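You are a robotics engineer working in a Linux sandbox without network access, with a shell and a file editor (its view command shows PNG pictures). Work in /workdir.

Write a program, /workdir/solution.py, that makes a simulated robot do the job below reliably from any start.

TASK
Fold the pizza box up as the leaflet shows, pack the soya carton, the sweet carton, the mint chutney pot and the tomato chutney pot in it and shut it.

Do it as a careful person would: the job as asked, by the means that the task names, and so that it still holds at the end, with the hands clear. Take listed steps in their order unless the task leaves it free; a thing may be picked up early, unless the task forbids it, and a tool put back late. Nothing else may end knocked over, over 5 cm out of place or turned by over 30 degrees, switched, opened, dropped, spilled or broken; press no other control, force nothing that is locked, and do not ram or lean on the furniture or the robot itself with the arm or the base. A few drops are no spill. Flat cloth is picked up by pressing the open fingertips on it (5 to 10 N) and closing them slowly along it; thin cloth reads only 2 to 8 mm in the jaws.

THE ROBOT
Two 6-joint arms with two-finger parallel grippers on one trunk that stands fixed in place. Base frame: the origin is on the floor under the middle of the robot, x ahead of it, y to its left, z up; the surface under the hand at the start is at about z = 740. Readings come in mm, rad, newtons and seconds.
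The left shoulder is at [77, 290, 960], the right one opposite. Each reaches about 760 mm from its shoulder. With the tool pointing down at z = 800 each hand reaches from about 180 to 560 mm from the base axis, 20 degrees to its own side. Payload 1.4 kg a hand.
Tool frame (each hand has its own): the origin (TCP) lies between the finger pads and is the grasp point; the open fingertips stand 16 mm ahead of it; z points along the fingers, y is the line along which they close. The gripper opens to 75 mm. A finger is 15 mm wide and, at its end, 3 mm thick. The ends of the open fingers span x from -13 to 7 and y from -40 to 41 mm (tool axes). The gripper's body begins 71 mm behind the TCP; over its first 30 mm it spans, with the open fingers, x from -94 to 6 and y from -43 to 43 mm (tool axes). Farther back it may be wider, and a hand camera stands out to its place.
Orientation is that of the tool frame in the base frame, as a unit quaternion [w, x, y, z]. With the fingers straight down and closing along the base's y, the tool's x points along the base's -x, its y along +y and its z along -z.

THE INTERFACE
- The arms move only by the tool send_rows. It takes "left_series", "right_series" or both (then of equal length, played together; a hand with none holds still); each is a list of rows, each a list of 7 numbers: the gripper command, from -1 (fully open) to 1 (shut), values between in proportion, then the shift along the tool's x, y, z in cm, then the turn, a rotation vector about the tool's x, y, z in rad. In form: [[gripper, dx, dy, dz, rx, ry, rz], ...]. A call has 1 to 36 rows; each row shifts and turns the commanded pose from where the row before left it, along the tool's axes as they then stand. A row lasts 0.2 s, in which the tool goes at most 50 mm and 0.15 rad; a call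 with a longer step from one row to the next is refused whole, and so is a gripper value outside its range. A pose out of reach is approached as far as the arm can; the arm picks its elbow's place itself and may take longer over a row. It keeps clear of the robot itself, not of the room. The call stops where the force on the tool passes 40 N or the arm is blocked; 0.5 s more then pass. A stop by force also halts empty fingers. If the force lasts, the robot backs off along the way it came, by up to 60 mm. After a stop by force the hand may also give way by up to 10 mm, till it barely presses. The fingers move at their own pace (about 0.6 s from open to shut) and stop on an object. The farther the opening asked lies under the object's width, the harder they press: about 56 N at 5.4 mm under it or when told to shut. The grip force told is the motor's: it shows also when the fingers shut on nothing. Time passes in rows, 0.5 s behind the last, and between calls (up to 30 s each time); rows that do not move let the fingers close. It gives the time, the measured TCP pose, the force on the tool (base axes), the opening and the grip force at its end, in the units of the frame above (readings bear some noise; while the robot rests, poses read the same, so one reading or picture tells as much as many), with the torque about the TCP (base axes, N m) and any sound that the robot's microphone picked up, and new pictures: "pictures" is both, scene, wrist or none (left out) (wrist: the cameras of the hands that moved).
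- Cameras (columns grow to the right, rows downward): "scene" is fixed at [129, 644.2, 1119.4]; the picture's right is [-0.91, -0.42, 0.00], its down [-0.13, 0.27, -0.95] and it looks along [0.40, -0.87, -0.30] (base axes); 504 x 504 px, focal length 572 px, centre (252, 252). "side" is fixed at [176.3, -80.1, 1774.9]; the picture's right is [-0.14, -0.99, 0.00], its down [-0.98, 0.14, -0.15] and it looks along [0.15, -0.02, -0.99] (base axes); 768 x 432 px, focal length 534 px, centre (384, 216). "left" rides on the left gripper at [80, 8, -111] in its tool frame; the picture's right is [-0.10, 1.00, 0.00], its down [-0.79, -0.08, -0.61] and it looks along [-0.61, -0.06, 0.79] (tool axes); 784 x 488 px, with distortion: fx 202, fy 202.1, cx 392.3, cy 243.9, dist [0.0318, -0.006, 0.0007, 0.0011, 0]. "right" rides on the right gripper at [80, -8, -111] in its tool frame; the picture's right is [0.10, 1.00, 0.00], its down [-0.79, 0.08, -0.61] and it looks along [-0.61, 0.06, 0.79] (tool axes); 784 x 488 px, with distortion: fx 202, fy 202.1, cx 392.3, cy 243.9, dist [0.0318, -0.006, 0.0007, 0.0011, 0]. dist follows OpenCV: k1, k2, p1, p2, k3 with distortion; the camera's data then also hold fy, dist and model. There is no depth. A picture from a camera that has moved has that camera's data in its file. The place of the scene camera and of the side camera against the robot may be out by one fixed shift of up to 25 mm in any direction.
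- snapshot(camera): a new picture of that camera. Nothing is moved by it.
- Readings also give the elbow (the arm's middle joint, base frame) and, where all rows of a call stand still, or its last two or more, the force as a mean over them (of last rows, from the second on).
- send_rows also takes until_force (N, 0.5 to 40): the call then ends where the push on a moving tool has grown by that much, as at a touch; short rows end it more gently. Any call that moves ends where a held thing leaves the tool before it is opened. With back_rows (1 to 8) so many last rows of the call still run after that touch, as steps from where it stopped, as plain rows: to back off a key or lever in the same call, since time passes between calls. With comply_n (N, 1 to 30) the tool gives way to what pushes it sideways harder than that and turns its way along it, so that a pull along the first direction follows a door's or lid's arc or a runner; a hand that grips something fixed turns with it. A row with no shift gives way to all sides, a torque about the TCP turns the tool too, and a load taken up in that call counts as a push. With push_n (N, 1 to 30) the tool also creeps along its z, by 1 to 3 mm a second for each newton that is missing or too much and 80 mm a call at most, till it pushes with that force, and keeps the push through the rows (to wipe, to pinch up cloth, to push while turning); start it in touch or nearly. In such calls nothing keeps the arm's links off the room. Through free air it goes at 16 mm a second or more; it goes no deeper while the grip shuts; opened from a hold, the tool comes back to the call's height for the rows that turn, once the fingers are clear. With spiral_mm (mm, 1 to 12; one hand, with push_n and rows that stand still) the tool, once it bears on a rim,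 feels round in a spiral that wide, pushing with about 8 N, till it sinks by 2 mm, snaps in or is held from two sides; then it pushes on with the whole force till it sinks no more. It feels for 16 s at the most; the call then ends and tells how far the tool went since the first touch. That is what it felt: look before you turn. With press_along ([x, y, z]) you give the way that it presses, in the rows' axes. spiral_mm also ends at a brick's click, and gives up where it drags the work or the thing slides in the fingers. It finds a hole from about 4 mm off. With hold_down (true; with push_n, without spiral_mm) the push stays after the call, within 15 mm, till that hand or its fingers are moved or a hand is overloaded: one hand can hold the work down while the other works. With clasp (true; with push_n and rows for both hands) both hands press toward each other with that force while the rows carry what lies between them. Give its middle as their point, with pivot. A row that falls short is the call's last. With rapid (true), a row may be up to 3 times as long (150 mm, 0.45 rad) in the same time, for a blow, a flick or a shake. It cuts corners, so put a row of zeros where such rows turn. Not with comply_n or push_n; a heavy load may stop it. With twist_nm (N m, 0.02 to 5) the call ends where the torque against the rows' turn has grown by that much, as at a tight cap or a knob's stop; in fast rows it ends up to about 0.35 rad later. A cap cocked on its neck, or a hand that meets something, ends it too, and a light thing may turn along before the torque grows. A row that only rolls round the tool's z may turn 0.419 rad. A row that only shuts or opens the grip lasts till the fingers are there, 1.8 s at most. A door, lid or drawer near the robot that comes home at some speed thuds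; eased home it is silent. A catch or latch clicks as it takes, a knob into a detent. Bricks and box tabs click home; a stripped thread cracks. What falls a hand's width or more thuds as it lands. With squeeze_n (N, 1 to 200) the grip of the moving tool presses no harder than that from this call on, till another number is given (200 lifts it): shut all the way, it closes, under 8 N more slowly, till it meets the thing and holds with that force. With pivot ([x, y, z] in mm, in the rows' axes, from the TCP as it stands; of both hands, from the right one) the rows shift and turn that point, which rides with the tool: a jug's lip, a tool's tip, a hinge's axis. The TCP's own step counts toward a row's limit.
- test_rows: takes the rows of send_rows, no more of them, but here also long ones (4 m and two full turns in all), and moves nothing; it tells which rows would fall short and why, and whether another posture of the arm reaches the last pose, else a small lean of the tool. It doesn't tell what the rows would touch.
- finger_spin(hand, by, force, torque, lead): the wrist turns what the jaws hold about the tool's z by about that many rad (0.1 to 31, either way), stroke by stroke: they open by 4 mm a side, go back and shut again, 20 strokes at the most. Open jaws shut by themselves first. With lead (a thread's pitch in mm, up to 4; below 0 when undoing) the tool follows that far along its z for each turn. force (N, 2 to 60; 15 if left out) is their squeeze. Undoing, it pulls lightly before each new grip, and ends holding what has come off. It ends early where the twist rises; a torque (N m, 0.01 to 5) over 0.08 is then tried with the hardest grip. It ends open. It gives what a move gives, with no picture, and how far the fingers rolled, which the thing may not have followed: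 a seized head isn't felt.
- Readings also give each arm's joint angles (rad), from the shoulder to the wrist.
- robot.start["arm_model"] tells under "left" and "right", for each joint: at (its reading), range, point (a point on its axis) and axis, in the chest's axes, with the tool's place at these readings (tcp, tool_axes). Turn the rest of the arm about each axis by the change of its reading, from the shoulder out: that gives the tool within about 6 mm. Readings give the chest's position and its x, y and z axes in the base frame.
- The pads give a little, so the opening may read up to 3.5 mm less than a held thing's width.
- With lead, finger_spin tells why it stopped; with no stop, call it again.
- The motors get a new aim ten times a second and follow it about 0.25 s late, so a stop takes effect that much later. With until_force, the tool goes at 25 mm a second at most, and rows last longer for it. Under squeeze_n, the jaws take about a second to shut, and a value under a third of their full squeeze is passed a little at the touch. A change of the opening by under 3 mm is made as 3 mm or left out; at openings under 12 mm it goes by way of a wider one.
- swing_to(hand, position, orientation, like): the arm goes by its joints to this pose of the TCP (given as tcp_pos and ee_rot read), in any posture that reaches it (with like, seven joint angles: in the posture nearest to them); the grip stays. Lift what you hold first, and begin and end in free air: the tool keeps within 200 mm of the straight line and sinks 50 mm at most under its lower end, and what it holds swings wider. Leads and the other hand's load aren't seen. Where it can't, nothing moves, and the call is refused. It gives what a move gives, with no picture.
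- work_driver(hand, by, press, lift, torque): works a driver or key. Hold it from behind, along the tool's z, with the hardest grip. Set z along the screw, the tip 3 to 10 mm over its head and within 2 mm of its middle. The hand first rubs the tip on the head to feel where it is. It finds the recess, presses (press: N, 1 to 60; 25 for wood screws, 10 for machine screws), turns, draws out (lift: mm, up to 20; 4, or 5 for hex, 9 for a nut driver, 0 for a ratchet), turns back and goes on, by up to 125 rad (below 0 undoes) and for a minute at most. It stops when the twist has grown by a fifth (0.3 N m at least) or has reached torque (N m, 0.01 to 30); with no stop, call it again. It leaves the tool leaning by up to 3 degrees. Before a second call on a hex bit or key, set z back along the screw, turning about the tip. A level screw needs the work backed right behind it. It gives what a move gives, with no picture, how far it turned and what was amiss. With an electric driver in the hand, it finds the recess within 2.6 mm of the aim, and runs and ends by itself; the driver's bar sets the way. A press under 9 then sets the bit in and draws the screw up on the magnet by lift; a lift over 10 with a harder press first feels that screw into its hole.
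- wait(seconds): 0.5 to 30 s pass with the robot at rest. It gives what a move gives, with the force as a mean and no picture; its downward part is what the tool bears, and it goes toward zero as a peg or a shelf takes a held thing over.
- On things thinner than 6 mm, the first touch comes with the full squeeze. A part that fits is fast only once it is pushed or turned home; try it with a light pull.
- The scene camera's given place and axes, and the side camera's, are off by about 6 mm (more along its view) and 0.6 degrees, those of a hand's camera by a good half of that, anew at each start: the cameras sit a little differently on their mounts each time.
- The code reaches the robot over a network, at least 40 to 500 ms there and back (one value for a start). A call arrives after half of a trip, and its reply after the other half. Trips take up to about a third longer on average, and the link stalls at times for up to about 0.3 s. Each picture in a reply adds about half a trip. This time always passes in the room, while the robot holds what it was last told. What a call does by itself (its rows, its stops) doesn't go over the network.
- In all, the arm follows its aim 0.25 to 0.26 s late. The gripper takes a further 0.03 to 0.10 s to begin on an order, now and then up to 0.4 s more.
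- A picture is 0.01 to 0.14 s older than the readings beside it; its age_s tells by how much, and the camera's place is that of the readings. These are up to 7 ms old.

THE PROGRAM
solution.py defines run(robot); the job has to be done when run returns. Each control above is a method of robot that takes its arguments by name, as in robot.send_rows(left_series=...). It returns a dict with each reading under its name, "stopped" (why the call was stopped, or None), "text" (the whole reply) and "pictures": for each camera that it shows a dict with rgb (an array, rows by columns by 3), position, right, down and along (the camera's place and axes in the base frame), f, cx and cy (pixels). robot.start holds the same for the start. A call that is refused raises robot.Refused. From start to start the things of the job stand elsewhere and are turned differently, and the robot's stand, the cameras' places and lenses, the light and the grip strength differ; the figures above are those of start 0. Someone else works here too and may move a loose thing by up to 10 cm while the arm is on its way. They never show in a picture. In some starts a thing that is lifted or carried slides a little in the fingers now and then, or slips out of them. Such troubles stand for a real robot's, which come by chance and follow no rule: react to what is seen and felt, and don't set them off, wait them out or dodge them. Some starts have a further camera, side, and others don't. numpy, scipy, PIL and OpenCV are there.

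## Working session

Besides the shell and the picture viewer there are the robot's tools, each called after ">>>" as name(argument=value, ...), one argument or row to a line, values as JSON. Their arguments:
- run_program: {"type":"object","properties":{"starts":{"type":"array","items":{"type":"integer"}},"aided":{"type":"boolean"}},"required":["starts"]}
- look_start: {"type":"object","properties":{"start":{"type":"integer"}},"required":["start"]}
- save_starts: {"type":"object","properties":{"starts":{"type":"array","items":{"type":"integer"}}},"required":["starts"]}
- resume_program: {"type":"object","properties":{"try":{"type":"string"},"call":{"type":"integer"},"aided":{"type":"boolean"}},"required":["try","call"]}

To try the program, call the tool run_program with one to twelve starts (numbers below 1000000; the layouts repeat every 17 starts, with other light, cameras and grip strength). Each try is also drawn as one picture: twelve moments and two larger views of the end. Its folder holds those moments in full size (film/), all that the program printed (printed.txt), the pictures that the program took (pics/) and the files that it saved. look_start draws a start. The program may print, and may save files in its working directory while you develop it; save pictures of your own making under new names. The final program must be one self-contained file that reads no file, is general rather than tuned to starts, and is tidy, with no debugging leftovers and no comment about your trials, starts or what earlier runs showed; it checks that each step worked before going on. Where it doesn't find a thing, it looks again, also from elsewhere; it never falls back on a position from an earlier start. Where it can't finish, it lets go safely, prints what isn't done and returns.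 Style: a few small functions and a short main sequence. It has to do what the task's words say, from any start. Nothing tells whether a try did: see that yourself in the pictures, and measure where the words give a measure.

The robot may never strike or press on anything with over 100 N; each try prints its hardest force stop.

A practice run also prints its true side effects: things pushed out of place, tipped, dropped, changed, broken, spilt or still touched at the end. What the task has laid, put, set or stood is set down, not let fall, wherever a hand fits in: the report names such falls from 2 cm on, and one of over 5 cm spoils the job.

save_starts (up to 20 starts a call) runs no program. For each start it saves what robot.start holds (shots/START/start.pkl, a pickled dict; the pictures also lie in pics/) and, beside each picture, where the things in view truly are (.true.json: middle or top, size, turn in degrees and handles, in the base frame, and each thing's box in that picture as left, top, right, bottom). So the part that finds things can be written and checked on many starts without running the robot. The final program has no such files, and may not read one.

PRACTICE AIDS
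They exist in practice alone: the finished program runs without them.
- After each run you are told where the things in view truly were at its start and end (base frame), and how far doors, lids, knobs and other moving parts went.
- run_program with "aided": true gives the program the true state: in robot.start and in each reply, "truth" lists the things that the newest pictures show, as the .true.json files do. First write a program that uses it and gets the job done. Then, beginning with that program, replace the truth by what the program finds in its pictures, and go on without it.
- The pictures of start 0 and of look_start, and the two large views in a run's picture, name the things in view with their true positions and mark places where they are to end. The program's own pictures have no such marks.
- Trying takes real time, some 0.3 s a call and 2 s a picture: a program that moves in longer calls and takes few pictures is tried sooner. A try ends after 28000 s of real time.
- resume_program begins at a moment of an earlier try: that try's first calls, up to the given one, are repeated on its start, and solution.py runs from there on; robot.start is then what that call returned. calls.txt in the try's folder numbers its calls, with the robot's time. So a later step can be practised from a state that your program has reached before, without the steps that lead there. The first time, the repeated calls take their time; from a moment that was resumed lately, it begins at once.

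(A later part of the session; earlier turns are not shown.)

View /workdir/tmp/a.png

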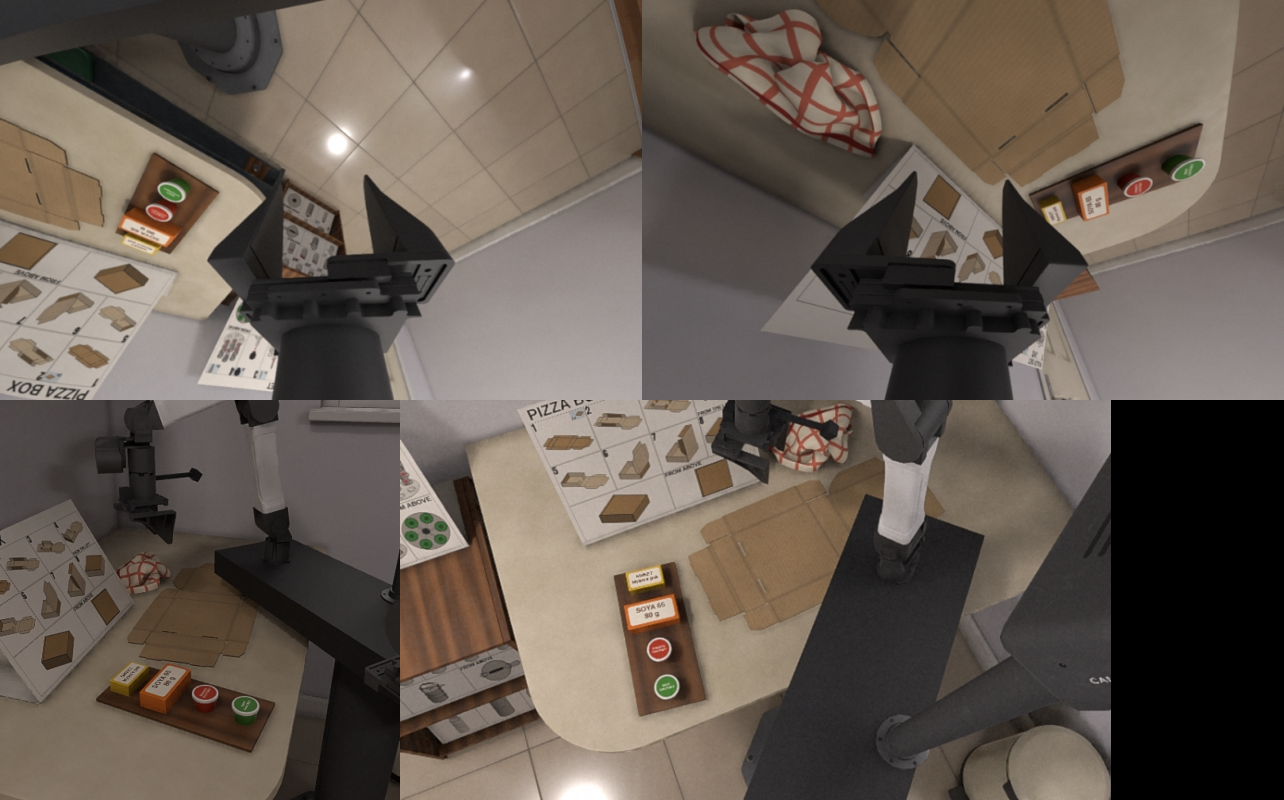

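```bash
cd /workdir && ./mk all
```

```text
(no output)
```

>>> run_program(
  starts=[67,92,72,97,98,100,102,106],
  aided=true,
)

```text
start 67: the program ran to its end; ended at 1285 s after 603 calls; force stops 0; side effects: none; picture: runs/127_start67/film.png
truly, at the start (base frame, mm): pizza box middle [329.0, -75.0, 741.0], turned -177.0 degrees; soya carton middle [413.0, 297.0, 764.0], turned 156.0 degrees; pizza box inside top [330.0, -77.0, 743.0], turned -177.0 degrees; sweet carton middle [381.0, 225.0, 760.0], turned 156.0 degrees; mint chutney pot middle [476.0, 436.0, 763.0], turned 156.0 degrees; tomato chutney pot middle [445.0, 368.0, 763.0], turned 156.0 degrees; pizza box right side middle [218.0, -80.0, 741.0], turned to 0.0 degrees (shut 90.0, open 0.0); pizza box front wall middle [324.0, 42.0, 741.0], turned to -0.0 degrees (shut 90.0, open 0.0); pizza box right front ear middle [213.0, 37.0, 741.0], turned to -0.0 degrees (shut 90.0, open 0.0); snack board middle [429.0, 331.0, 744.0], turned 156.0 degrees; pizza box wall top middle [323.0, 70.0, 741.0], turned to -0.0 degrees (shut 90.0, open 0.0); pizza box inner wall middle [322.0, 98.0, 741.0], turned to 0.0 degrees (shut 90.0, open 0.0); pizza box left side middle [441.0, -70.0, 741.0], turned to 0.0 degrees (shut 90.0, open 0.0); pizza box back wall middle [335.0, -192.0, 741.0], turned to -0.0 degrees (shut 90.0, open 0.0); pizza box right back ear middle [223.0, -196.0, 741.0], turned to 0.0 degrees (shut 90.0, open 0.0); pizza box left front ear middle [436.0, 47.0, 741.0], turned to -0.0 degrees (shut 90.0, open 0.0)
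truly, at the end (base frame, mm): pizza box middle [375.0, -88.0, 741.0], turned -175.0 degrees; soya carton middle [410.0, -73.0, 759.0], turned 96.0 degrees; pizza box inside top [375.0, -90.0, 743.0], turned -175.0 degrees; sweet carton middle [341.0, -99.0, 755.0], turned -174.0 degrees; mint chutney pot middle [332.0, -46.0, 758.0], turned 34.0 degrees; tomato chutney pot middle [362.0, -146.0, 758.0], turned 87.0 degrees; pizza box wall top middle [367.0, 0.0, 792.0], turned to 90.0 degrees (shut 90.0, open 0.0); pizza box lid middle [375.0, -93.0, 788.0], turned to 91.7 degrees (shut 90.0, open 0.0); pizza box right lid wing middle [293.0, -98.0, 769.0], turned to 87.9 degrees (shut 90.0, open 0.0); pizza box right side middle [288.0, -96.0, 767.0], turned to 89.4 degrees (shut 90.0, open 0.0); pizza box right front ear middle [310.0, -5.0, 767.0], turned to 89.6 degrees (shut 90.0, open 0.0); pizza box inner wall middle [367.0, -4.0, 767.0], turned to 89.2 degrees (shut 90.0, open 0.0); pizza box lid flap middle [367.0, -7.0, 764.0], turned to 88.6 degrees (shut 90.0, open 0.0); pizza box front wall middle [366.0, 3.0, 767.0], turned to 89.4 degrees (shut 90.0, open 0.0); pizza box left front ear middle [424.0, 5.0, 767.0], turned to 89.6 degrees (shut 90.0, open 0.0); pizza box right back ear middle [324.0, -181.0, 767.0], turned to 90.0 degrees (shut 90.0, open 0.0)
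truly, parts that move: pizza box right side turns from 90 (shut) to 0 (open) degrees: 0 at the start, 0 to 142.4 on the way, 89.4 at the end; pizza box front wall turns from 90 (shut) to 0 (open) degrees: -0 at the start, -0 to 90.7 on the way, 89.4 at the end; pizza box right front ear turns from 90 (shut) to 0 (open) degrees: -0 at the start, -16.5 to 151.8 on the way, 89.6 at the end; pizza box wall top turns from 90 (shut) to 0 (open) degrees: -0 at the start, -0 to 98.3 on the way, 90 at the end; pizza box inner wall turns from 90 (shut) to 0 (open) degrees: 0 at the start, 0 to 109.5 on the way, 89.2 at the end; pizza box left side turns from 90 (shut) to 0 (open) degrees: 0 at the start, 0 to 141.9 on the way, 89.7 at the end; pizza box back wall turns from 90 (shut) to 0 (open) degrees: -0 at the start, -0.3 to 90.5 on the way, 90.5 at the end; pizza box right back ear turns from 90 (shut) to 0 (open) degrees: 0 at the start, -16.4 to 163.6 on the way, 90 at the end

start 92: the program ran to its end; ended at 1170 s after 692 calls; force stops 0; side effects: none; picture: runs/127_start92/film.png
truly, at the start (base frame, mm): pizza box middle [480.0, -217.0, 741.0], turned 163.0 degrees; soya carton middle [484.0, 93.0, 764.0], turned -85.0 degrees; pizza box inside top [479.0, -219.0, 743.0], turned 163.0 degrees; sweet carton middle [563.0, 100.0, 760.0], turned -85.0 degrees; mint chutney pot middle [332.0, 79.0, 763.0], turned -85.0 degrees; tomato chutney pot middle [406.0, 85.0, 763.0], turned -85.0 degrees; pizza box right side middle [373.0, -185.0, 741.0], turned to 0.0 degrees (shut 90.0, open 0.0); pizza box right front ear middle [407.0, -72.0, 741.0], turned to -0.0 degrees (shut 90.0, open 0.0); pizza box right back ear middle [339.0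, -296.0, 741.0], turned to 0.0 degrees (shut 90.0, open 0.0); snack board middle [446.0, 89.0, 744.0], turned -85.0 degrees; pizza box front wall middle [513.0, -105.0, 741.0], turned to -0.0 degrees (shut 90.0, open 0.0); pizza box back wall middle [446.0, -329.0, 741.0], turned to -0.0 degrees (shut 90.0, open 0.0); pizza box wall top middle [522.0, -78.0, 741.0], turned to -0.0 degrees (shut 90.0, open 0.0); pizza box right lid wing middle [315.0, -409.0, 741.0], turned to 0.0 degrees (shut 90.0, open 0.0); pizza box inner wall middle [530.0, -51.0, 741.0], turned to 0.0 degrees (shut 90.0, open 0.0); pizza box lid middle [414.0, -436.0, 741.0], turned to 0.0 degrees (shut 90.0, open 0.0)
truly, at the end (base frame, mm): pizza box middle [362.0, -92.0, 741.0], turned -177.0 degrees; soya carton middle [404.0, -71.0, 759.0], turned -88.0 degrees; pizza box inside top [362.0, -94.0, 743.0], turned -177.0 degrees; sweet carton middle [329.0, -105.0, 755.0], turned 3.0 degrees; mint chutney pot middle [323.0, -53.0, 758.0], turned -119.0 degrees; tomato chutney pot middle [343.0, -155.0, 758.0], turned 176.0 degrees; pizza box lid middle [363.0, -99.0, 793.0], turned to 91.5 degrees (shut 90.0, open 0.0); pizza box wall top middle [358.0, -4.0, 792.0], turned to 90.2 degrees (shut 90.0, open 0.0); pizza box right lid wing middle [280.0, -99.0, 774.0], turned to 87.9 degrees (shut 90.0, open 0.0); pizza box right side middle [276.0, -96.0, 767.0], turned to 89.4 degrees (shut 90.0, open 0.0); pizza box lid flap middle [358.0, -12.0, 774.0], turned to 88.0 degrees (shut 90.0, open 0.0); pizza box right front ear middle [301.0, -6.0, 767.0], turned to 89.6 degrees (shut 90.0, open 0.0); pizza box inner wall middle [358.0, -7.0, 767.0], turned to 89.0 degrees (shut 90.0,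 open 0.0); pizza box front wall middle [358.0, 0.0, 767.0], turned to 89.4 degrees (shut 90.0, open 0.0); pizza box right back ear middle [308.0, -183.0, 767.0], turned to 89.4 degrees (shut 90.0, open 0.0); pizza box left front ear middle [415.0, -1.0, 766.0], turned to 89.6 degrees (shut 90.0, open 0.0)
truly, parts that move: pizza box right side turns from 90 (shut) to 0 (open) degrees: 0 at the start, 0 to 141.6 on the way, 89.4 at the end; pizza box right front ear turns from 90 (shut) to 0 (open) degrees: -0 at the start, -14.4 to 158.1 on the way, 89.6 at the end; pizza box right back ear turns from 90 (shut) to 0 (open) degrees: 0 at the start, -14.4 to 159.6 on the way, 89.4 at the end; pizza box front wall turns from 90 (shut) to 0 (open) degrees: -0 at the start, -0 to 90.9 on the way, 89.4 at the end; pizza box back wall turns from 90 (shut) to 0 (open) degrees: -0 at the start, -0.2 to 87.4 on the way, 87.4 at the end; pizza box wall top turns from 90 (shut) to 0 (open) degrees: -0 at the start, -0 to 98.4 on the way, 90.2 at the end; pizza box right lid wing turns from 90 (shut) to 0 (open) degrees: 0 at the start, 0 to 172 on the way, 87.9 at the end; pizza box inner wall turns from 90 (shut) to 0 (open) degrees: 0 at the start, 0 to 109.4 on the way, 89 at the end

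start 72: the program ran to its end; ended at 1302 s after 654 calls; force stops 0; side effects: none; picture: runs/127_start72/film.png
truly, at the start (base frame, mm): pizza box middle [415.0, -174.0, 741.0], turned -176.0 degrees; soya carton middle [332.0, 220.0, 764.0], turned 2.0 degrees; pizza box inside top [415.0, -176.0, 743.0], turned -176.0 degrees; sweet carton middle [329.0, 299.0, 760.0], turned 2.0 degrees; mint chutney pot middle [339.0, 67.0, 763.0], turned 2.0 degrees; tomato chutney pot middle [336.0, 142.0, 763.0], turned 2.0 degrees; pizza box right front ear middle [296.0, -64.0, 741.0], turned to -0.0 degrees (shut 90.0, open 0.0); snack board middle [334.0, 182.0, 744.0], turned 2.0 degrees; pizza box right side middle [304.0, -181.0, 741.0], turned to 0.0 degrees (shut 90.0, open 0.0); pizza box front wall middle [407.0, -57.0, 741.0], turned to -0.0 degrees (shut 90.0, open 0.0); pizza box wall top middle [405.0, -29.0, 741.0], turned to -0.0 degrees (shut 90.0, open 0.0); pizza box inner wall middle [404.0, -1.0, 741.0], turned to 0.0 degrees (shut 90.0, open 0.0); pizza box right back ear middle [312.0, -297.0, 741.0], turned to 0.0 degrees (shut 90.0, open 0.0); pizza box left front ear middle [519.0, -49.0, 741.0], turned to -0.0 degrees (shut 90.0, open 0.0); pizza box back wall middle [423.0, -290.0, 741.0], turned to -0.0 degrees (shut 90.0, open 0.0); pizza box left side middle [527.0, -166.0, 741.0], turned to 0.0 degrees (shut 90.0, open 0.0)
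truly, at the end (base frame, mm): pizza box middle [373.0, -103.0, 741.0], turned -178.0 degrees; soya carton middle [408.0, -95.0, 759.0], turned -89.0 degrees; pizza box inside top [373.0, -104.0, 743.0], turned -178.0 degrees; sweet carton middle [339.0, -113.0, 755.0], turned 1.0 degrees; mint chutney pot middle [333.0, -58.0, 758.0], turned 0.0 degrees; tomato chutney pot middle [360.0, -158.0, 758.0], turned -7.0 degrees; pizza box lid middle [373.0, -110.0, 792.0], turned to 92.0 degrees (shut 90.0, open 0.0); pizza box wall top middle [370.0, -14.0, 792.0], turned to 90.3 degrees (shut 90.0, open 0.0); pizza box right lid wing middle [290.0, -109.0, 772.0], turned to 87.9 degrees (shut 90.0, open 0.0); pizza box right side middle [286.0, -105.0, 767.0], turned to 89.6 degrees (shut 90.0, open 0.0); pizza box right front ear middle [313.0, -16.0, 767.0], turned to 89.6 degrees (shut 90.0, open 0.0); pizza box lid flap middle [370.0, -22.0, 772.0], turned to 87.7 degrees (shut 90.0, open 0.0); pizza box inner wall middle [370.0, -18.0, 767.0], turned to 88.9 degrees (shut 90.0, open 0.0); pizza box front wall middle [370.0, -11.0, 767.0], turned to 89.4 degrees (shut 90.0, open 0.0); pizza box right back ear middle [317.0, -193.0, 767.0], turned to 89.4 degrees (shut 90.0, open 0.0); pizza box left front ear middle [427.0, -13.0, 767.0], turned to 89.6 degrees (shut 90.0, open 0.0)
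truly, parts that move: pizza box right front ear turns from 90 (shut) to 0 (open) degrees: -0 at the start, -13.4 to 154.5 on the way, 89.6 at the end; pizza box right side turns from 90 (shut) to 0 (open) degrees: 0 at the start, 0 to 141 on the way, 89.6 at the end; pizza box front wall turns from 90 (shut) to 0 (open) degrees: -0 at the start, -0 to 90.7 on the way, 89.4 at the end; pizza box wall top turns from 90 (shut) to 0 (open) degrees: -0 at the start, -0 to 98 on the way, 90.3 at the end; pizza box inner wall turns from 90 (shut) to 0 (open) degrees: 0 at the start, 0 to 108.9 on the way, 88.9 at the end; pizza box right back ear turns from 90 (shut) to 0 (open) degrees: 0 at the start, -13.3 to 165.2 on the way, 89.4 at the end; pizza box left front ear turns from 90 (shut) to 0 (open) degrees: -0 at the start, -12.8 to 163.5 on the way, 89.6 at the end; pizza box back wall turns from 90 (shut) to 0 (open) degrees: -0 at the start, -0.3 to 87.7 on the way, 87.7 at the end

start 97: the program ran to its end; ended at 1218 s after 647 calls; force stops 0; side effects: none; picture: runs/127_start97/film.png
truly, at the start (base frame, mm): pizza box middle [515.0, -134.0, 741.0], turned 162.0 degrees; soya carton middle [425.0, 301.0, 764.0], turned 63.0 degrees; pizza box inside top [515.0, -136.0, 743.0], turned 162.0 degrees; sweet carton middle [355.0, 337.0, 760.0], turned 63.0 degrees; mint chutney pot middle [561.0, 231.0, 763.0], turned 63.0 degrees; tomato chutney pot middle [495.0, 265.0, 763.0], turned 63.0 degrees; pizza box right side middle [409.0, -100.0, 741.0], turned to 0.0 degrees (shut 90.0, open 0.0); snack board middle [459.0, 284.0, 744.0], turned 63.0 degrees; pizza box right front ear middle [444.0, 12.0, 741.0], turned to -0.0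 degrees (shut 90.0, open 0.0); pizza box right back ear middle [374.0, -211.0, 741.0], turned to 0.0 degrees (shut 90.0, open 0.0); pizza box front wall middle [550.0, -23.0, 741.0], turned to -0.0 degrees (shut 90.0, open 0.0); pizza box back wall middle [480.0, -245.0, 741.0], turned to -0.0 degrees (shut 90.0, open 0.0); pizza box right lid wing middle [349.0, -324.0, 741.0], turned to 0.0 degrees (shut 90.0, open 0.0); pizza box wall top middle [559.0, 4.0, 741.0], turned to -0.0 degrees (shut 90.0, open 0.0); pizza box inner wall middle [567.0, 31.0, 741.0], turned to 0.0 degrees (shut 90.0, open 0.0); pizza box lid middle [447.0, -352.0, 741.0], turned to 0.0 degrees (shut 90.0, open 0.0)
truly, at the end (base frame, mm): pizza box middle [368.0, -99.0, 741.0], turned -177.0 degrees; soya carton middle [402.0, -88.0, 759.0], turned -87.0 degrees; pizza box inside top [368.0, -101.0, 743.0], turned -177.0 degrees; sweet carton middle [335.0, -109.0, 755.0], turned 3.0 degrees; mint chutney pot middle [328.0, -60.0, 758.0], turned -29.0 degrees; tomato chutney pot middle [354.0, -157.0, 758.0], turned -37.0 degrees; pizza box lid middle [368.0, -106.0, 793.0], turned to 91.6 degrees (shut 90.0, open 0.0); pizza box wall top middle [363.0, -10.0, 791.0], turned to 91.9 degrees (shut 90.0, open 0.0); pizza box right lid wing middle [285.0, -107.0, 773.0], turned to 87.9 degrees (shut 90.0, open 0.0); pizza box right side middle [281.0, -103.0, 767.0], turned to 89.5 degrees (shut 90.0, open 0.0); pizza box lid flap middle [363.0, -19.0, 774.0], turned to 87.9 degrees (shut 90.0, open 0.0); pizza box right front ear middle [306.0, -13.0, 767.0], turned to 89.6 degrees (shut 90.0, open 0.0); pizza box inner wall middle [363.0, -14.0, 767.0], turned to 87.3 degrees (shut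 90.0, open 0.0); pizza box front wall middle [363.0, -7.0, 767.0], turned to 89.4 degrees (shut 90.0, open 0.0); pizza box right back ear middle [313.0, -190.0, 767.0], turned to 89.4 degrees (shut 90.0, open 0.0); pizza box left front ear middle [420.0, -8.0, 767.0], turned to 89.6 degrees (shut 90.0, open 0.0)
truly, parts that move: pizza box right side turns from 90 (shut) to 0 (open) degrees: 0 at the start, 0 to 141.2 on the way, 89.5 at the end; pizza box right front ear turns from 90 (shut) to 0 (open) degrees: -0 at the start, -13.1 to 159.2 on the way, 89.6 at the end; pizza box right back ear turns from 90 (shut) to 0 (open) degrees: 0 at the start, -13 to 162.4 on the way, 89.4 at the end; pizza box front wall turns from 90 (shut) to 0 (open) degrees: -0 at the start, -0 to 90.9 on the way, 89.4 at the end; pizza box back wall turns from 90 (shut) to 0 (open) degrees: -0 at the start, -0.7 to 87.4 on the way, 87.4 at the end; pizza box right lid wing turns from 90 (shut) to 0 (open) degrees: 0 at the start, 0 to 172 on the way, 87.9 at the end; pizza box wall top turns from 90 (shut) to 0 (open) degrees: -0 at the start, -0 to 98.7 on the way, 91.9 at the end; pizza box inner wall turns from 90 (shut) to 0 (open) degrees: 0 at the start, 0 to 108.9 on the way, 87.3 at the end

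start 98: the program ran to its end; ended at 1183 s after 601 calls; force stops 0; side effects: none; picture: runs/127_start98/film.png
truly, at the start (base frame, mm): pizza box middle [392.0, -180.0, 741.0], turned -172.0 degrees; soya carton middle [381.0, 186.0, 764.0], turned -101.0 degrees; pizza box inside top [393.0, -182.0, 743.0], turned -172.0 degrees; sweet carton middle [459.0, 171.0, 760.0], turned -101.0 degrees; mint chutney pot middle [231.0, 216.0, 763.0], turned -101.0 degrees; tomato chutney pot middle [305.0, 201.0, 763.0], turned -101.0 degrees; pizza box right side middle [282.0, -195.0, 741.0], turned to 0.0 degrees (shut 90.0, open 0.0); pizza box right front ear middle [266.0, -79.0, 741.0], turned to -0.0 degrees (shut 90.0, open 0.0); pizza box front wall middle [376.0, -64.0, 741.0], turned to -0.0 degrees (shut 90.0, open 0.0); pizza box wall top middle [373.0, -36.0, 741.0], turned to -0.0 degrees (shut 90.0, open 0.0); snack board middle [344.0, 194.0, 744.0], turned -101.0 degrees; pizza box inner wall middle [369.0, -8.0, 741.0], turned to 0.0 degrees (shut 90.0, open 0.0); pizza box right back ear middle [298.0, -310.0, 741.0], turned to 0.0 degrees (shut 90.0, open 0.0); pizza box back wall middle [409.0, -296.0, 741.0], turned to -0.0 degrees (shut 90.0, open 0.0); pizza box left side middle [503.0, -165.0, 741.0], turned to 0.0 degrees (shut 90.0, open 0.0); pizza box left front ear middle [487.0, -48.0, 741.0], turned to -0.0 degrees (shut 90.0, open 0.0)
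truly, at the end (base frame, mm): pizza box middle [372.0, -99.0, 741.0], turned -174.0 degrees; soya carton middle [407.0, -82.0, 759.0], turned -84.0 degrees; pizza box inside top [372.0, -100.0, 743.0], turned -174.0 degrees; sweet carton middle [335.0, -108.0, 755.0], turned 7.0 degrees; mint chutney pot middle [330.0, -59.0, 758.0], turned 167.0 degrees; tomato chutney pot middle [359.0, -150.0, 758.0], turned -109.0 degrees; pizza box lid middle [372.0, -103.0, 788.0], turned to 91.7 degrees (shut 90.0, open 0.0); pizza box wall top middle [363.0, -11.0, 792.0], turned to 89.8 degrees (shut 90.0, open 0.0); pizza box right lid wing middle [290.0, -109.0, 769.0], turned to 87.9 degrees (shut 90.0, open 0.0); pizza box right side middle [285.0, -107.0, 767.0], turned to 89.5 degrees (shut 90.0, open 0.0); pizza box right front ear middle [306.0, -16.0, 767.0], turned to 89.6 degrees (shut 90.0, open 0.0); pizza box inner wall middle [363.0, -14.0, 767.0], turned to 89.4 degrees (shut 90.0, open 0.0); pizza box lid flap middle [364.0, -18.0, 764.0], turned to 88.6 degrees (shut 90.0, open 0.0); pizza box front wall middle [363.0, -7.0, 767.0], turned to 89.4 degrees (shut 90.0, open 0.0); pizza box right back ear middle [322.0, -191.0, 767.0], turned to 91.9 degrees (shut 90.0, open 0.0); pizza box left front ear middle [420.0, -5.0, 767.0], turned to 89.6 degrees (shut 90.0, open 0.0)
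truly, parts that move: pizza box right side turns from 90 (shut) to 0 (open) degrees: 0 at the start, 0 to 140.4 on the way, 89.5 at the end; pizza box right front ear turns from 90 (shut) to 0 (open) degrees: -0 at the start, -12 to 154.6 on the way, 89.6 at the end; pizza box front wall turns from 90 (shut) to 0 (open) degrees: -0 at the start, -0 to 90.8 on the way, 89.4 at the end; pizza box wall top turns from 90 (shut) to 0 (open) degrees: -0 at the start, -0 to 98.4 on the way, 89.8 at the end; pizza box inner wall turns from 90 (shut) to 0 (open) degrees: 0 at the start, 0 to 109.3 on the way, 89.4 at the end; pizza box right back ear turns from 90 (shut) to 0 (open) degrees: 0 at the start, -12 to 172 on the way, 91.9 at the end; pizza box back wall turns from 90 (shut) to 0 (open) degrees: -0 at the start, -0.4 to 90.5 on the way, 90.5 at the end; pizza box left side turns from 90 (shut) to 0 (open) degrees: 0 at the start, 0 to 140.7 on the way, 89.4 at the end

start 100: the program ran to its end; ended at 1157 s after 633 calls; force stops 0; side effects: none; picture: runs/127_start100/film.png
truly, at the start (base frame, mm): pizza box middle [478.0, -81.0, 742.0], turned -168.0 degrees; soya carton middle [466.0, 235.0, 764.0], turned -86.0 degrees; pizza box inside top [479.0, -83.0, 743.0], turned -168.0 degrees; sweet carton middle [545.0, 240.0, 760.0], turned -86.0 degrees; mint chutney pot middle [314.0, 224.0, 763.0], turned -86.0 degrees; tomato chutney pot middle [389.0, 229.0, 763.0], turned -86.0 degrees; pizza box right front ear middle [345.0, 11.0, 742.0], turned to 0.0 degrees (shut 90.0, open 0.0); pizza box right side middle [369.0, -104.0, 742.0], turned to 0.1 degrees (shut 90.0, open 0.0); snack board middle [429.0, 232.0, 744.0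], turned -86.0 degrees; pizza box front wall middle [454.0, 33.0, 742.0], turned to -0.0 degrees (shut 90.0, open 0.0); pizza box wall top middle [448.0, 61.0, 742.0], turned to -0.0 degrees (shut 90.0, open 0.0); pizza box right back ear middle [393.0, -218.0, 742.0], turned to -0.0 degrees (shut 90.0, open 0.0); pizza box inner wall middle [443.0, 88.0, 742.0], turned to -0.0 degrees (shut 90.0, open 0.0); pizza box back wall middle [503.0, -195.0, 742.0], turned to 0.1 degrees (shut 90.0, open 0.0); pizza box left front ear middle [563.0, 57.0, 742.0], turned to -0.0 degrees (shut 90.0, open 0.0); pizza box left side middle [588.0, -58.0, 742.0], turned to -0.0 degrees (shut 90.0, open 0.0)
truly, at the end (base frame, mm): pizza box middle [382.0, -89.0, 741.0], turned -174.0 degrees; soya carton middle [416.0, -75.0, 759.0], turned -84.0 degrees; pizza box inside top [382.0, -91.0, 743.0], turned -174.0 degrees; sweet carton middle [346.0, -100.0, 755.0], turned 6.0 degrees; mint chutney pot middle [341.0, -50.0, 758.0], turned -87.0 degrees; tomato chutney pot middle [370.0, -145.0, 758.0], turned -126.0 degrees; pizza box lid middle [382.0, -94.0, 788.0], turned to 91.7 degrees (shut 90.0, open 0.0); pizza box wall top middle [373.0, -1.0, 792.0], turned to 90.0 degrees (shut 90.0, open 0.0); pizza box right lid wing middle [300.0, -100.0, 769.0], turned to 87.9 degrees (shut 90.0, open 0.0); pizza box right side middle [295.0, -98.0, 767.0], turned to 89.4 degrees (shut 90.0, open 0.0); pizza box right front ear middle [316.0, -7.0, 767.0], turned to 89.6 degrees (shut 90.0, open 0.0); pizza box inner wall middle [373.0, -5.0, 767.0], turned to 89.2 degrees (shut 90.0, open 0.0); pizza box lid flap middle [374.0, -9.0, 764.0], turned to 88.6 degrees (shut 90.0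, open 0.0); pizza box front wall middle [373.0, 2.0, 767.0], turned to 89.4 degrees (shut 90.0, open 0.0); pizza box right back ear middle [332.0, -183.0, 767.0], turned to 90.0 degrees (shut 90.0, open 0.0); pizza box left front ear middle [430.0, 4.0, 767.0], turned to 89.6 degrees (shut 90.0, open 0.0)
truly, parts that move: pizza box right front ear turns from 90 (shut) to 0 (open) degrees: 0 at the start, -10.5 to 158.1 on the way, 89.6 at the end; pizza box right side turns from 90 (shut) to 0 (open) degrees: 0.1 at the start, 0.1 to 139.9 on the way, 89.4 at the end; pizza box front wall turns from 90 (shut) to 0 (open) degrees: -0 at the start, -0 to 90.9 on the way, 89.4 at the end; pizza box wall top turns from 90 (shut) to 0 (open) degrees: -0 at the start, -0 to 98.4 on the way, 90 at the end; pizza box right back ear turns from 90 (shut) to 0 (open) degrees: -0 at the start, -10.4 to 163.6 on the way, 90 at the end; pizza box inner wall turns from 90 (shut) to 0 (open) degrees: -0 at the start, -0 to 108.7 on the way, 89.2 at the end; pizza box back wall turns from 90 (shut) to 0 (open) degrees: 0.1 at the start, -0.6 to 90.5 on the way, 90.5 at the end; pizza box left front ear turns from 90 (shut) to 0 (open) degrees: -0 at the start, -12.7 to 172 on the way, 89.6 at the end

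start 102: the program ran to its end; ended at 1209 s after 672 calls; force stops 1, the hardest at 40 N; side effects: none; picture: runs/127_start102/film.png
truly, at the start (base frame, mm): pizza box middle [365.0, -182.0, 741.0], turned -157.0 degrees; soya carton middle [414.0, 111.0, 764.0], turned -84.0 degrees; pizza box inside top [366.0, -183.0, 743.0], turned -157.0 degrees; sweet carton middle [493.0, 119.0, 760.0], turned -84.0 degrees; mint chutney pot middle [262.0, 96.0, 763.0], turned -84.0 degrees; tomato chutney pot middle [337.0, 103.0, 763.0], turned -84.0 degrees; pizza box front wall middle [320.0, -74.0, 741.0], turned to -0.0 degrees (shut 90.0, open 0.0); pizza box wall top middle [309.0, -48.0, 741.0], turned to 0.0 degrees (shut 90.0, open 0.0); snack board middle [377.0, 107.0, 744.0], turned -84.0 degrees; pizza box inner wall middle [299.0, -22.0, 741.0], turned to 0.0 degrees (shut 90.0, open 0.0); pizza box right front ear middle [217.0, -116.0, 742.0], turned to 0.0 degrees (shut 90.0, open 0.0); pizza box left front ear middle [423.0, -30.0, 742.0], turned to -0.0 degrees (shut 90.0, open 0.0); pizza box right side middle [262.0, -225.0, 741.0], turned to 0.0 degrees (shut 90.0, open 0.0); pizza box left side middle [468.0, -139.0, 742.0], turned to -0.0 degrees (shut 90.0, open 0.0); pizza box back wall middle [410.0, -289.0, 742.0], turned to 0.3 degrees (shut 90.0, open 0.0); pizza box right back ear middle [307.0, -332.0, 742.0], turned to 0.0 degrees (shut 90.0, open 0.0)
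truly, at the end (base frame, mm): pizza box middle [354.0, -92.0, 741.0], turned -175.0 degrees; soya carton middle [387.0, -78.0, 759.0], turned -85.0 degrees; pizza box inside top [354.0, -94.0, 743.0], turned -175.0 degrees; sweet carton middle [318.0, -104.0, 755.0], turned 5.0 degrees; mint chutney pot middle [312.0, -50.0, 758.0], turned -84.0 degrees; tomato chutney pot middle [339.0, -151.0, 758.0], turned -93.0 degrees; pizza box lid middle [354.0, -98.0, 790.0], turned to 91.7 degrees (shut 90.0, open 0.0); pizza box wall top middle [346.0, -4.0, 792.0], turned to 89.9 degrees (shut 90.0, open 0.0); pizza box right lid wing middle [272.0, -102.0, 771.0], turned to 87.9 degrees (shut 90.0, open 0.0); pizza box right side middle [268.0, -100.0, 767.0], turned to 90.0 degrees (shut 90.0, open 0.0); pizza box right front ear middle [289.0, -9.0, 767.0], turned to 89.6 degrees (shut 90.0, open 0.0); pizza box lid flap middle [347.0, -11.0, 768.0], turned to 88.4 degrees (shut 90.0, open 0.0); pizza box inner wall middle [346.0, -8.0, 767.0], turned to 89.3 degrees (shut 90.0, open 0.0); pizza box front wall middle [346.0, -1.0, 767.0], turned to 89.4 degrees (shut 90.0, open 0.0); pizza box right back ear middle [303.0, -185.0, 766.0], turned to 89.6 degrees (shut 90.0, open 0.0); pizza box left front ear middle [403.0, 1.0, 767.0], turned to 89.6 degrees (shut 90.0, open 0.0)
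truly, parts that move: pizza box front wall turns from 90 (shut) to 0 (open) degrees: -0 at the start, -0 to 91 on the way, 89.4 at the end; pizza box wall top turns from 90 (shut) to 0 (open) degrees: 0 at the start, 0 to 98.7 on the way, 89.9 at the end; pizza box inner wall turns from 90 (shut) to 0 (open) degrees: 0 at the start, 0 to 109.2 on the way, 89.3 at the end; pizza box right front ear turns from 90 (shut) to 0 (open) degrees: 0 at the start, -21.2 to 160.1 on the way, 89.6 at the end; pizza box left front ear turns from 90 (shut) to 0 (open) degrees: -0 at the start, -11.5 to 172 on the way, 89.6 at the end; pizza box right side turns from 90 (shut) to 0 (open) degrees: 0 at the start, 0 to 144.1 on the way, 90 at the end; pizza box left side turns from 90 (shut) to 0 (open) degrees: -0 at the start, -0 to 140.3 on the way, 89.4 at the end; pizza box back wall turns from 90 (shut) to 0 (open) degrees: 0.3 at the start, -0.2 to 89.2 on the way, 89.2 at the end

start 106: the program ran to its end; ended at 1234 s after 616 calls; force stops 0; side effects: none; picture: runs/127_start106/film.png
truly, at the start (base frame, mm): pizza box middle [415.0, -174.0, 741.0], turned -176.0 degrees; soya carton middle [332.0, 220.0, 764.0], turned 2.0 degrees; pizza box inside top [415.0, -175.0, 743.0], turned -176.0 degrees; sweet carton middle [329.0, 299.0, 760.0], turned 2.0 degrees; mint chutney pot middle [339.0, 67.0, 763.0], turned 2.0 degrees; tomato chutney pot middle [336.0, 142.0, 763.0], turned 2.0 degrees; snack board middle [334.0, 182.0, 744.0], turned 2.0 degrees; pizza box right front ear middle [296.0, -64.0, 741.0], turned to -0.0 degrees (shut 90.0, open 0.0); pizza box right side middle [304.0, -181.0, 741.0], turned to 0.0 degrees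 (shut 90.0, open 0.0); pizza box front wall middle [407.0, -57.0, 741.0], turned to -0.0 degrees (shut 90.0, open 0.0); pizza box wall top middle [406.0, -29.0, 741.0], turned to -0.0 degrees (shut 90.0, open 0.0); pizza box inner wall middle [404.0, -1.0, 741.0], turned to 0.0 degrees (shut 90.0, open 0.0); pizza box right back ear middle [312.0, -297.0, 741.0], turned to 0.0 degrees (shut 90.0, open 0.0); pizza box left front ear middle [519.0, -49.0, 741.0], turned to -0.0 degrees (shut 90.0, open 0.0); pizza box back wall middle [423.0, -290.0, 741.0], turned to -0.0 degrees (shut 90.0, open 0.0); pizza box left side middle [527.0, -166.0, 741.0], turned to 0.0 degrees (shut 90.0, open 0.0)
truly, at the end (base frame, mm): pizza box middle [374.0, -107.0, 741.0], turned -177.0 degrees; soya carton middle [405.0, -95.0, 759.0], turned -87.0 degrees; pizza box inside top [375.0, -108.0, 743.0], turned -177.0 degrees; sweet carton middle [344.0, -116.0, 755.0], turned 3.0 degrees; mint chutney pot middle [334.0, -63.0, 758.0], turned 2.0 degrees; tomato chutney pot middle [363.0, -163.0, 758.0], turned -6.0 degrees; pizza box lid middle [375.0, -111.0, 788.0], turned to 91.7 degrees (shut 90.0, open 0.0); pizza box wall top middle [369.0, -18.0, 792.0], turned to 89.3 degrees (shut 90.0, open 0.0); pizza box right lid wing middle [292.0, -113.0, 769.0], turned to 87.9 degrees (shut 90.0, open 0.0); pizza box right side middle [288.0, -112.0, 767.0], turned to 89.4 degrees (shut 90.0, open 0.0); pizza box right front ear middle [312.0, -22.0, 767.0], turned to 89.6 degrees (shut 90.0, open 0.0); pizza box inner wall middle [370.0, -22.0, 767.0], turned to 89.9 degrees (shut 90.0, open 0.0); pizza box lid flap middle [370.0, -25.0, 764.0], turned to 88.6 degrees (shut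 90.0, open 0.0); pizza box front wall middle [369.0, -15.0, 767.0], turned to 89.4 degrees (shut 90.0, open 0.0); pizza box right back ear middle [321.0, -198.0, 767.0], turned to 90.0 degrees (shut 90.0, open 0.0); pizza box left front ear middle [427.0, -15.0, 767.0], turned to 89.6 degrees (shut 90.0, open 0.0)
truly, parts that move: pizza box right front ear turns from 90 (shut) to 0 (open) degrees: -0 at the start, -12.1 to 151.1 on the way, 89.6 at the end; pizza box right side turns from 90 (shut) to 0 (open) degrees: 0 at the start, 0 to 140.8 on the way, 89.4 at the end; pizza box front wall turns from 90 (shut) to 0 (open) degrees: -0 at the start, -0 to 90.7 on the way, 89.4 at the end; pizza box wall top turns from 90 (shut) to 0 (open) degrees: -0 at the start, -0 to 98.2 on the way, 89.3 at the end; pizza box inner wall turns from 90 (shut) to 0 (open) degrees: 0 at the start, 0 to 109.3 on the way, 89.9 at the end; pizza box right back ear turns from 90 (shut) to 0 (open) degrees: 0 at the start, -12 to 169.1 on the way, 90 at the end; pizza box left front ear turns from 90 (shut) to 0 (open) degrees: -0 at the start, -14.3 to 165.2 on the way, 89.6 at the end; pizza box back wall turns from 90 (shut) to 0 (open) degrees: -0 at the start, -0.5 to 90.5 on the way, 90.5 at the end
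```

```bash
cd /workdir; ./brief 127; for d in runs/127_*; do echo "$d "; grep -E ' (lid \[|pressed|horn|shut\?)' $d/printed.txt | tail -9 | sed -E 's/ +/ /g' | cut -c1-75 | tr '\n' '|'; echo; done
```

```text
127_start100: 54=0|55=1|158=2|254=3|292=4|335=5|336=6|470=7|500=8|611=9|633 shut? [384, 386] 0.042 91.4 88.0 be+=90 back=90 box(382,-89,0,186,0)|633=1|
127_start102: 54=0|55=1|180=2|270=3|312=4| ## stopped 357 row 1 (left hand): the force on the tool passed its limit at 40 N (the rea|362=5|363=6|495=7|523=8|647=9|672 shut? [383, 383] 0.061 90.3 88.7 back=89 be+=90 be-=90|672=1|
127_start106: 39=0|40=1|113=2|206=3|246=4|298=5|299=6|426=7|452=8|587=9|616 shut? [283, 281] 0.042 89.7 89.4 back=90 side-=90|616=1|
127_start67: 47=0|48=1|143=2|237=3|280=4|337=5|338=6|445=7|470=8|581=9|603 shut? [376, 376] 0.017 90.9 88.5 back=90 be+=90|603=1|
127_start72: 36=0|37=1|121=2|227=3|268=4|324=5|325=6|427=7|456=8|598=9|622 shut? [372, 373] 0.103 88.5 90.1 be+=89 back=87 be-=89|622 MISHAP the lid does not stay shut |654 shut? [380, 380] 0.054 88.5 90.3 flap=88 be-=92|654=1|
127_start92: 40=0|41=1|121=2|227=3|272=4|336=5|337=6|445=7|481=8|671=9|692 shut? [302, 303] 0.064 88.3 90.4 be+=89 back=87 be-=90|692=1|
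127_start97: 58=0|59=1|172=2|264=3|296=4|351=5|352=6|475=7|511=8|624=9|647 shut? [361, 361] 0.068 88.5 90.3 be+=89 back=87|647=1|
127_start98: 35=0|36=1|127=2|214=3|248=4|309=5|310=6|429=7|461=8|577=9|601 shut? [390, 378] 0.081 91.2 88.2 back=90 be-=90|601=1|
runs/127_start100 
622 lid [ 0.3 -17.7 114.7] fe+=91 fe-=91 side-=89 w+=87 lid=60 w-=87|623 horn [ 17.2 -80.5 45.9] fe+=90 fe-=90 lid=58 flap=93|624 lid [ 0.2 -34.3 73.1] lid=80 flap=104|625 horn out flap=96|626 pressed [ 3.4 -36.9 47.5] [ 1.9 -1.9 10.4] lid=92 flap=88|627 pressed [ 3.2 -37.7 47.5] [ 2.4 -0.9 15.2] |628 pressed [ 4.5 -38.6 47.4] [ 2.5 -2.8 20.7] |628 pressed [ 4.5 -38.6 47.4] |633 shut? [384, 386] 0.042 91.4 88.0 be+=90 back=90 box(382,-89,0,186,0)|
runs/127_start102 
661 lid [ -1.4 -18.4 115.3] front=90 side-=89 w+=88 lid=60|662 horn [ 15.1 -79.6 46.7] front=89 flap=94|663 lid [ -1.5 -35.2 73.3] lid=81 flap=104 w-=88|664 horn out lid=82 flap=95 box(354,-92,0,185,0)|665 pressed [ -2.8 -38.9 49.2] [ 1.2 -3.5 11.9] lid=92 flap=89|666 pressed [ -3.5 -38.6 49.5] [-0.8 -3.3 18.1] |667 pressed [ -4. -38.7 49.9] [ 1.1 -4.3 20.6] |667 pressed [ -4. -38.7 49.9] |672 shut? [383, 383] 0.061 90.3 88.7 back=89 be+=90 be-=90|
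runs/127_start106 
605 lid [ -0.3 -19.1 116.2] fe-=91 w+=87 lid=60|606 horn [ 18.3 -79.6 44.3] fe-=90 flap=95|607 lid [ -0.8 -35.7 74.8] lid=81 flap=104 w-=88|608 horn out flap=95 box(374,-107,0,183,0)|609 pressed [ 0.9 -39.7 49.3] [ 0.4 -2.5 10.8] lid=92 flap=89|610 pressed [ 0.4 -40.2 49.6] [ 0.8 -3.3 14.9] |611 pressed [ 0.4 -40.2 49.7] [ 0.4 -4.8 20.8] |611 pressed [ 0.4 -40.2 49.7] |616 shut? [283, 281] 0.042 89.7 89.4 back=90 side-=90|
runs/127_start67 
592 lid [ -2.6 -20. 117.8] w+=87 lid=59|593 horn [ 17.7 -79.2 45.7] flap=92|594 lid [ -2.9 -38.3 75. ] flap=104 lid=80 w-=88|595 horn out flap=96 box(375,-88,0,185,0)|596 pressed [ 0.3 -40.8 49.1] [ 0.3 -0.6 9.2] flap=89 lid=92|597 pressed [ 0.3 -41.5 49.1] [ 0.1 -1.9 14.6] |598 pressed [ 0.8 -41.9 49.1] [ 0.2 -3.6 19. ] |598 pressed [ 0.8 -41.9 49.1] |603 shut? [376, 376] 0.017 90.9 88.5 back=90 be+=90|
runs/127_start72 
643 lid [ -1.2 -23.1 114.7] lid=93 flap=87|644 horn [ 16.3 -80.8 47.9] lid=94 flap=86|645 lid [ 0.6 -40.1 68.9] |646 horn out |647 pressed [ 1.2 -43. 49.2] [-1.2 -4.3 13.6] lid=92 flap=89|648 pressed [ 0.8 -43.2 49.6] [-0.9 -4.6 17.4] |649 pressed [ 0.5 -43.6 50.2] [-0.1 -5.6 22.3] |649 pressed [ 0.5 -43.6 50.2] |654 shut? [380, 380] 0.054 88.5 90.3 flap=88 be-=92|
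runs/127_start92 
681 lid [ -0.5 -13.9 109.9] w+=87 lid=61 w-=88|682 horn [ 16.7 -78.6 42.9] flap=97|683 lid [ -1.7 -28.1 68.3] lid=85 flap=103|684 horn out flap=93|685 pressed [ -3.6 -33.7 50.3] [-1.2 -3.6 15.4] lid=92 flap=89|686 pressed [ -4. -34. 50.9] [ 0.4 -5.4 20.7] |687 pressed [ -3.1 -34.1 50.3] [ 0.4 -7.7 25.3] |687 pressed [ -3.1 -34.1 50.3] |692 shut? [302, 303] 0.064 88.3 90.4 be+=89 back=87 be-=90|
runs/127_start97 
636 lid [ -2.3 -17. 114.5] front=90 w+=88 lid=59 w-=88|637 horn [ 18.7 -79.6 44.8] flap=95|638 lid [ -2.8 -32.7 72.9] lid=82 flap=104|639 horn out flap=94 box(368,-99,0,183,0)|640 pressed [ -1.6 -37.4 49. ] [ 0.7 -2.4 12.6] lid=92 flap=89|641 pressed [ -2.3 -37.7 49.4] [ 0.4 -3.1 15.3] |642 pressed [ -2.4 -37.8 50.1] [ 1.1 -3.8 21.4] |642 pressed [ -2.4 -37.8 50.1] |647 shut? [361, 361] 0.068 88.5 90.3 be+=89 back=87|
runs/127_start98 
590 lid [ -2.4 -19. 115.8] front=90 fe-=91 w+=87 lid=60|591 horn [ 17.2 -79.6 43.8] front=89 fe-=90 lid=58 flap=94|592 lid [ -2.6 -33.1 77.1] lid=80 flap=104 w-=88|593 horn out flap=96 box(372,-99,0,186,0)|594 pressed [ -1.4 -38.9 50. ] [ 1.8 -2.2 10.8] lid=92 flap=89|595 pressed [ -1.8 -39.5 50.7] [ 2.5 -3.4 16. ] |596 pressed [ -1. -39.6 50.4] [ 2.3 -4.3 21.7] |596 pressed [ -1. -39.6 50.4] |601 shut? [390, 378] 0.081 91.2 88.2 back=90 be-=90|
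```

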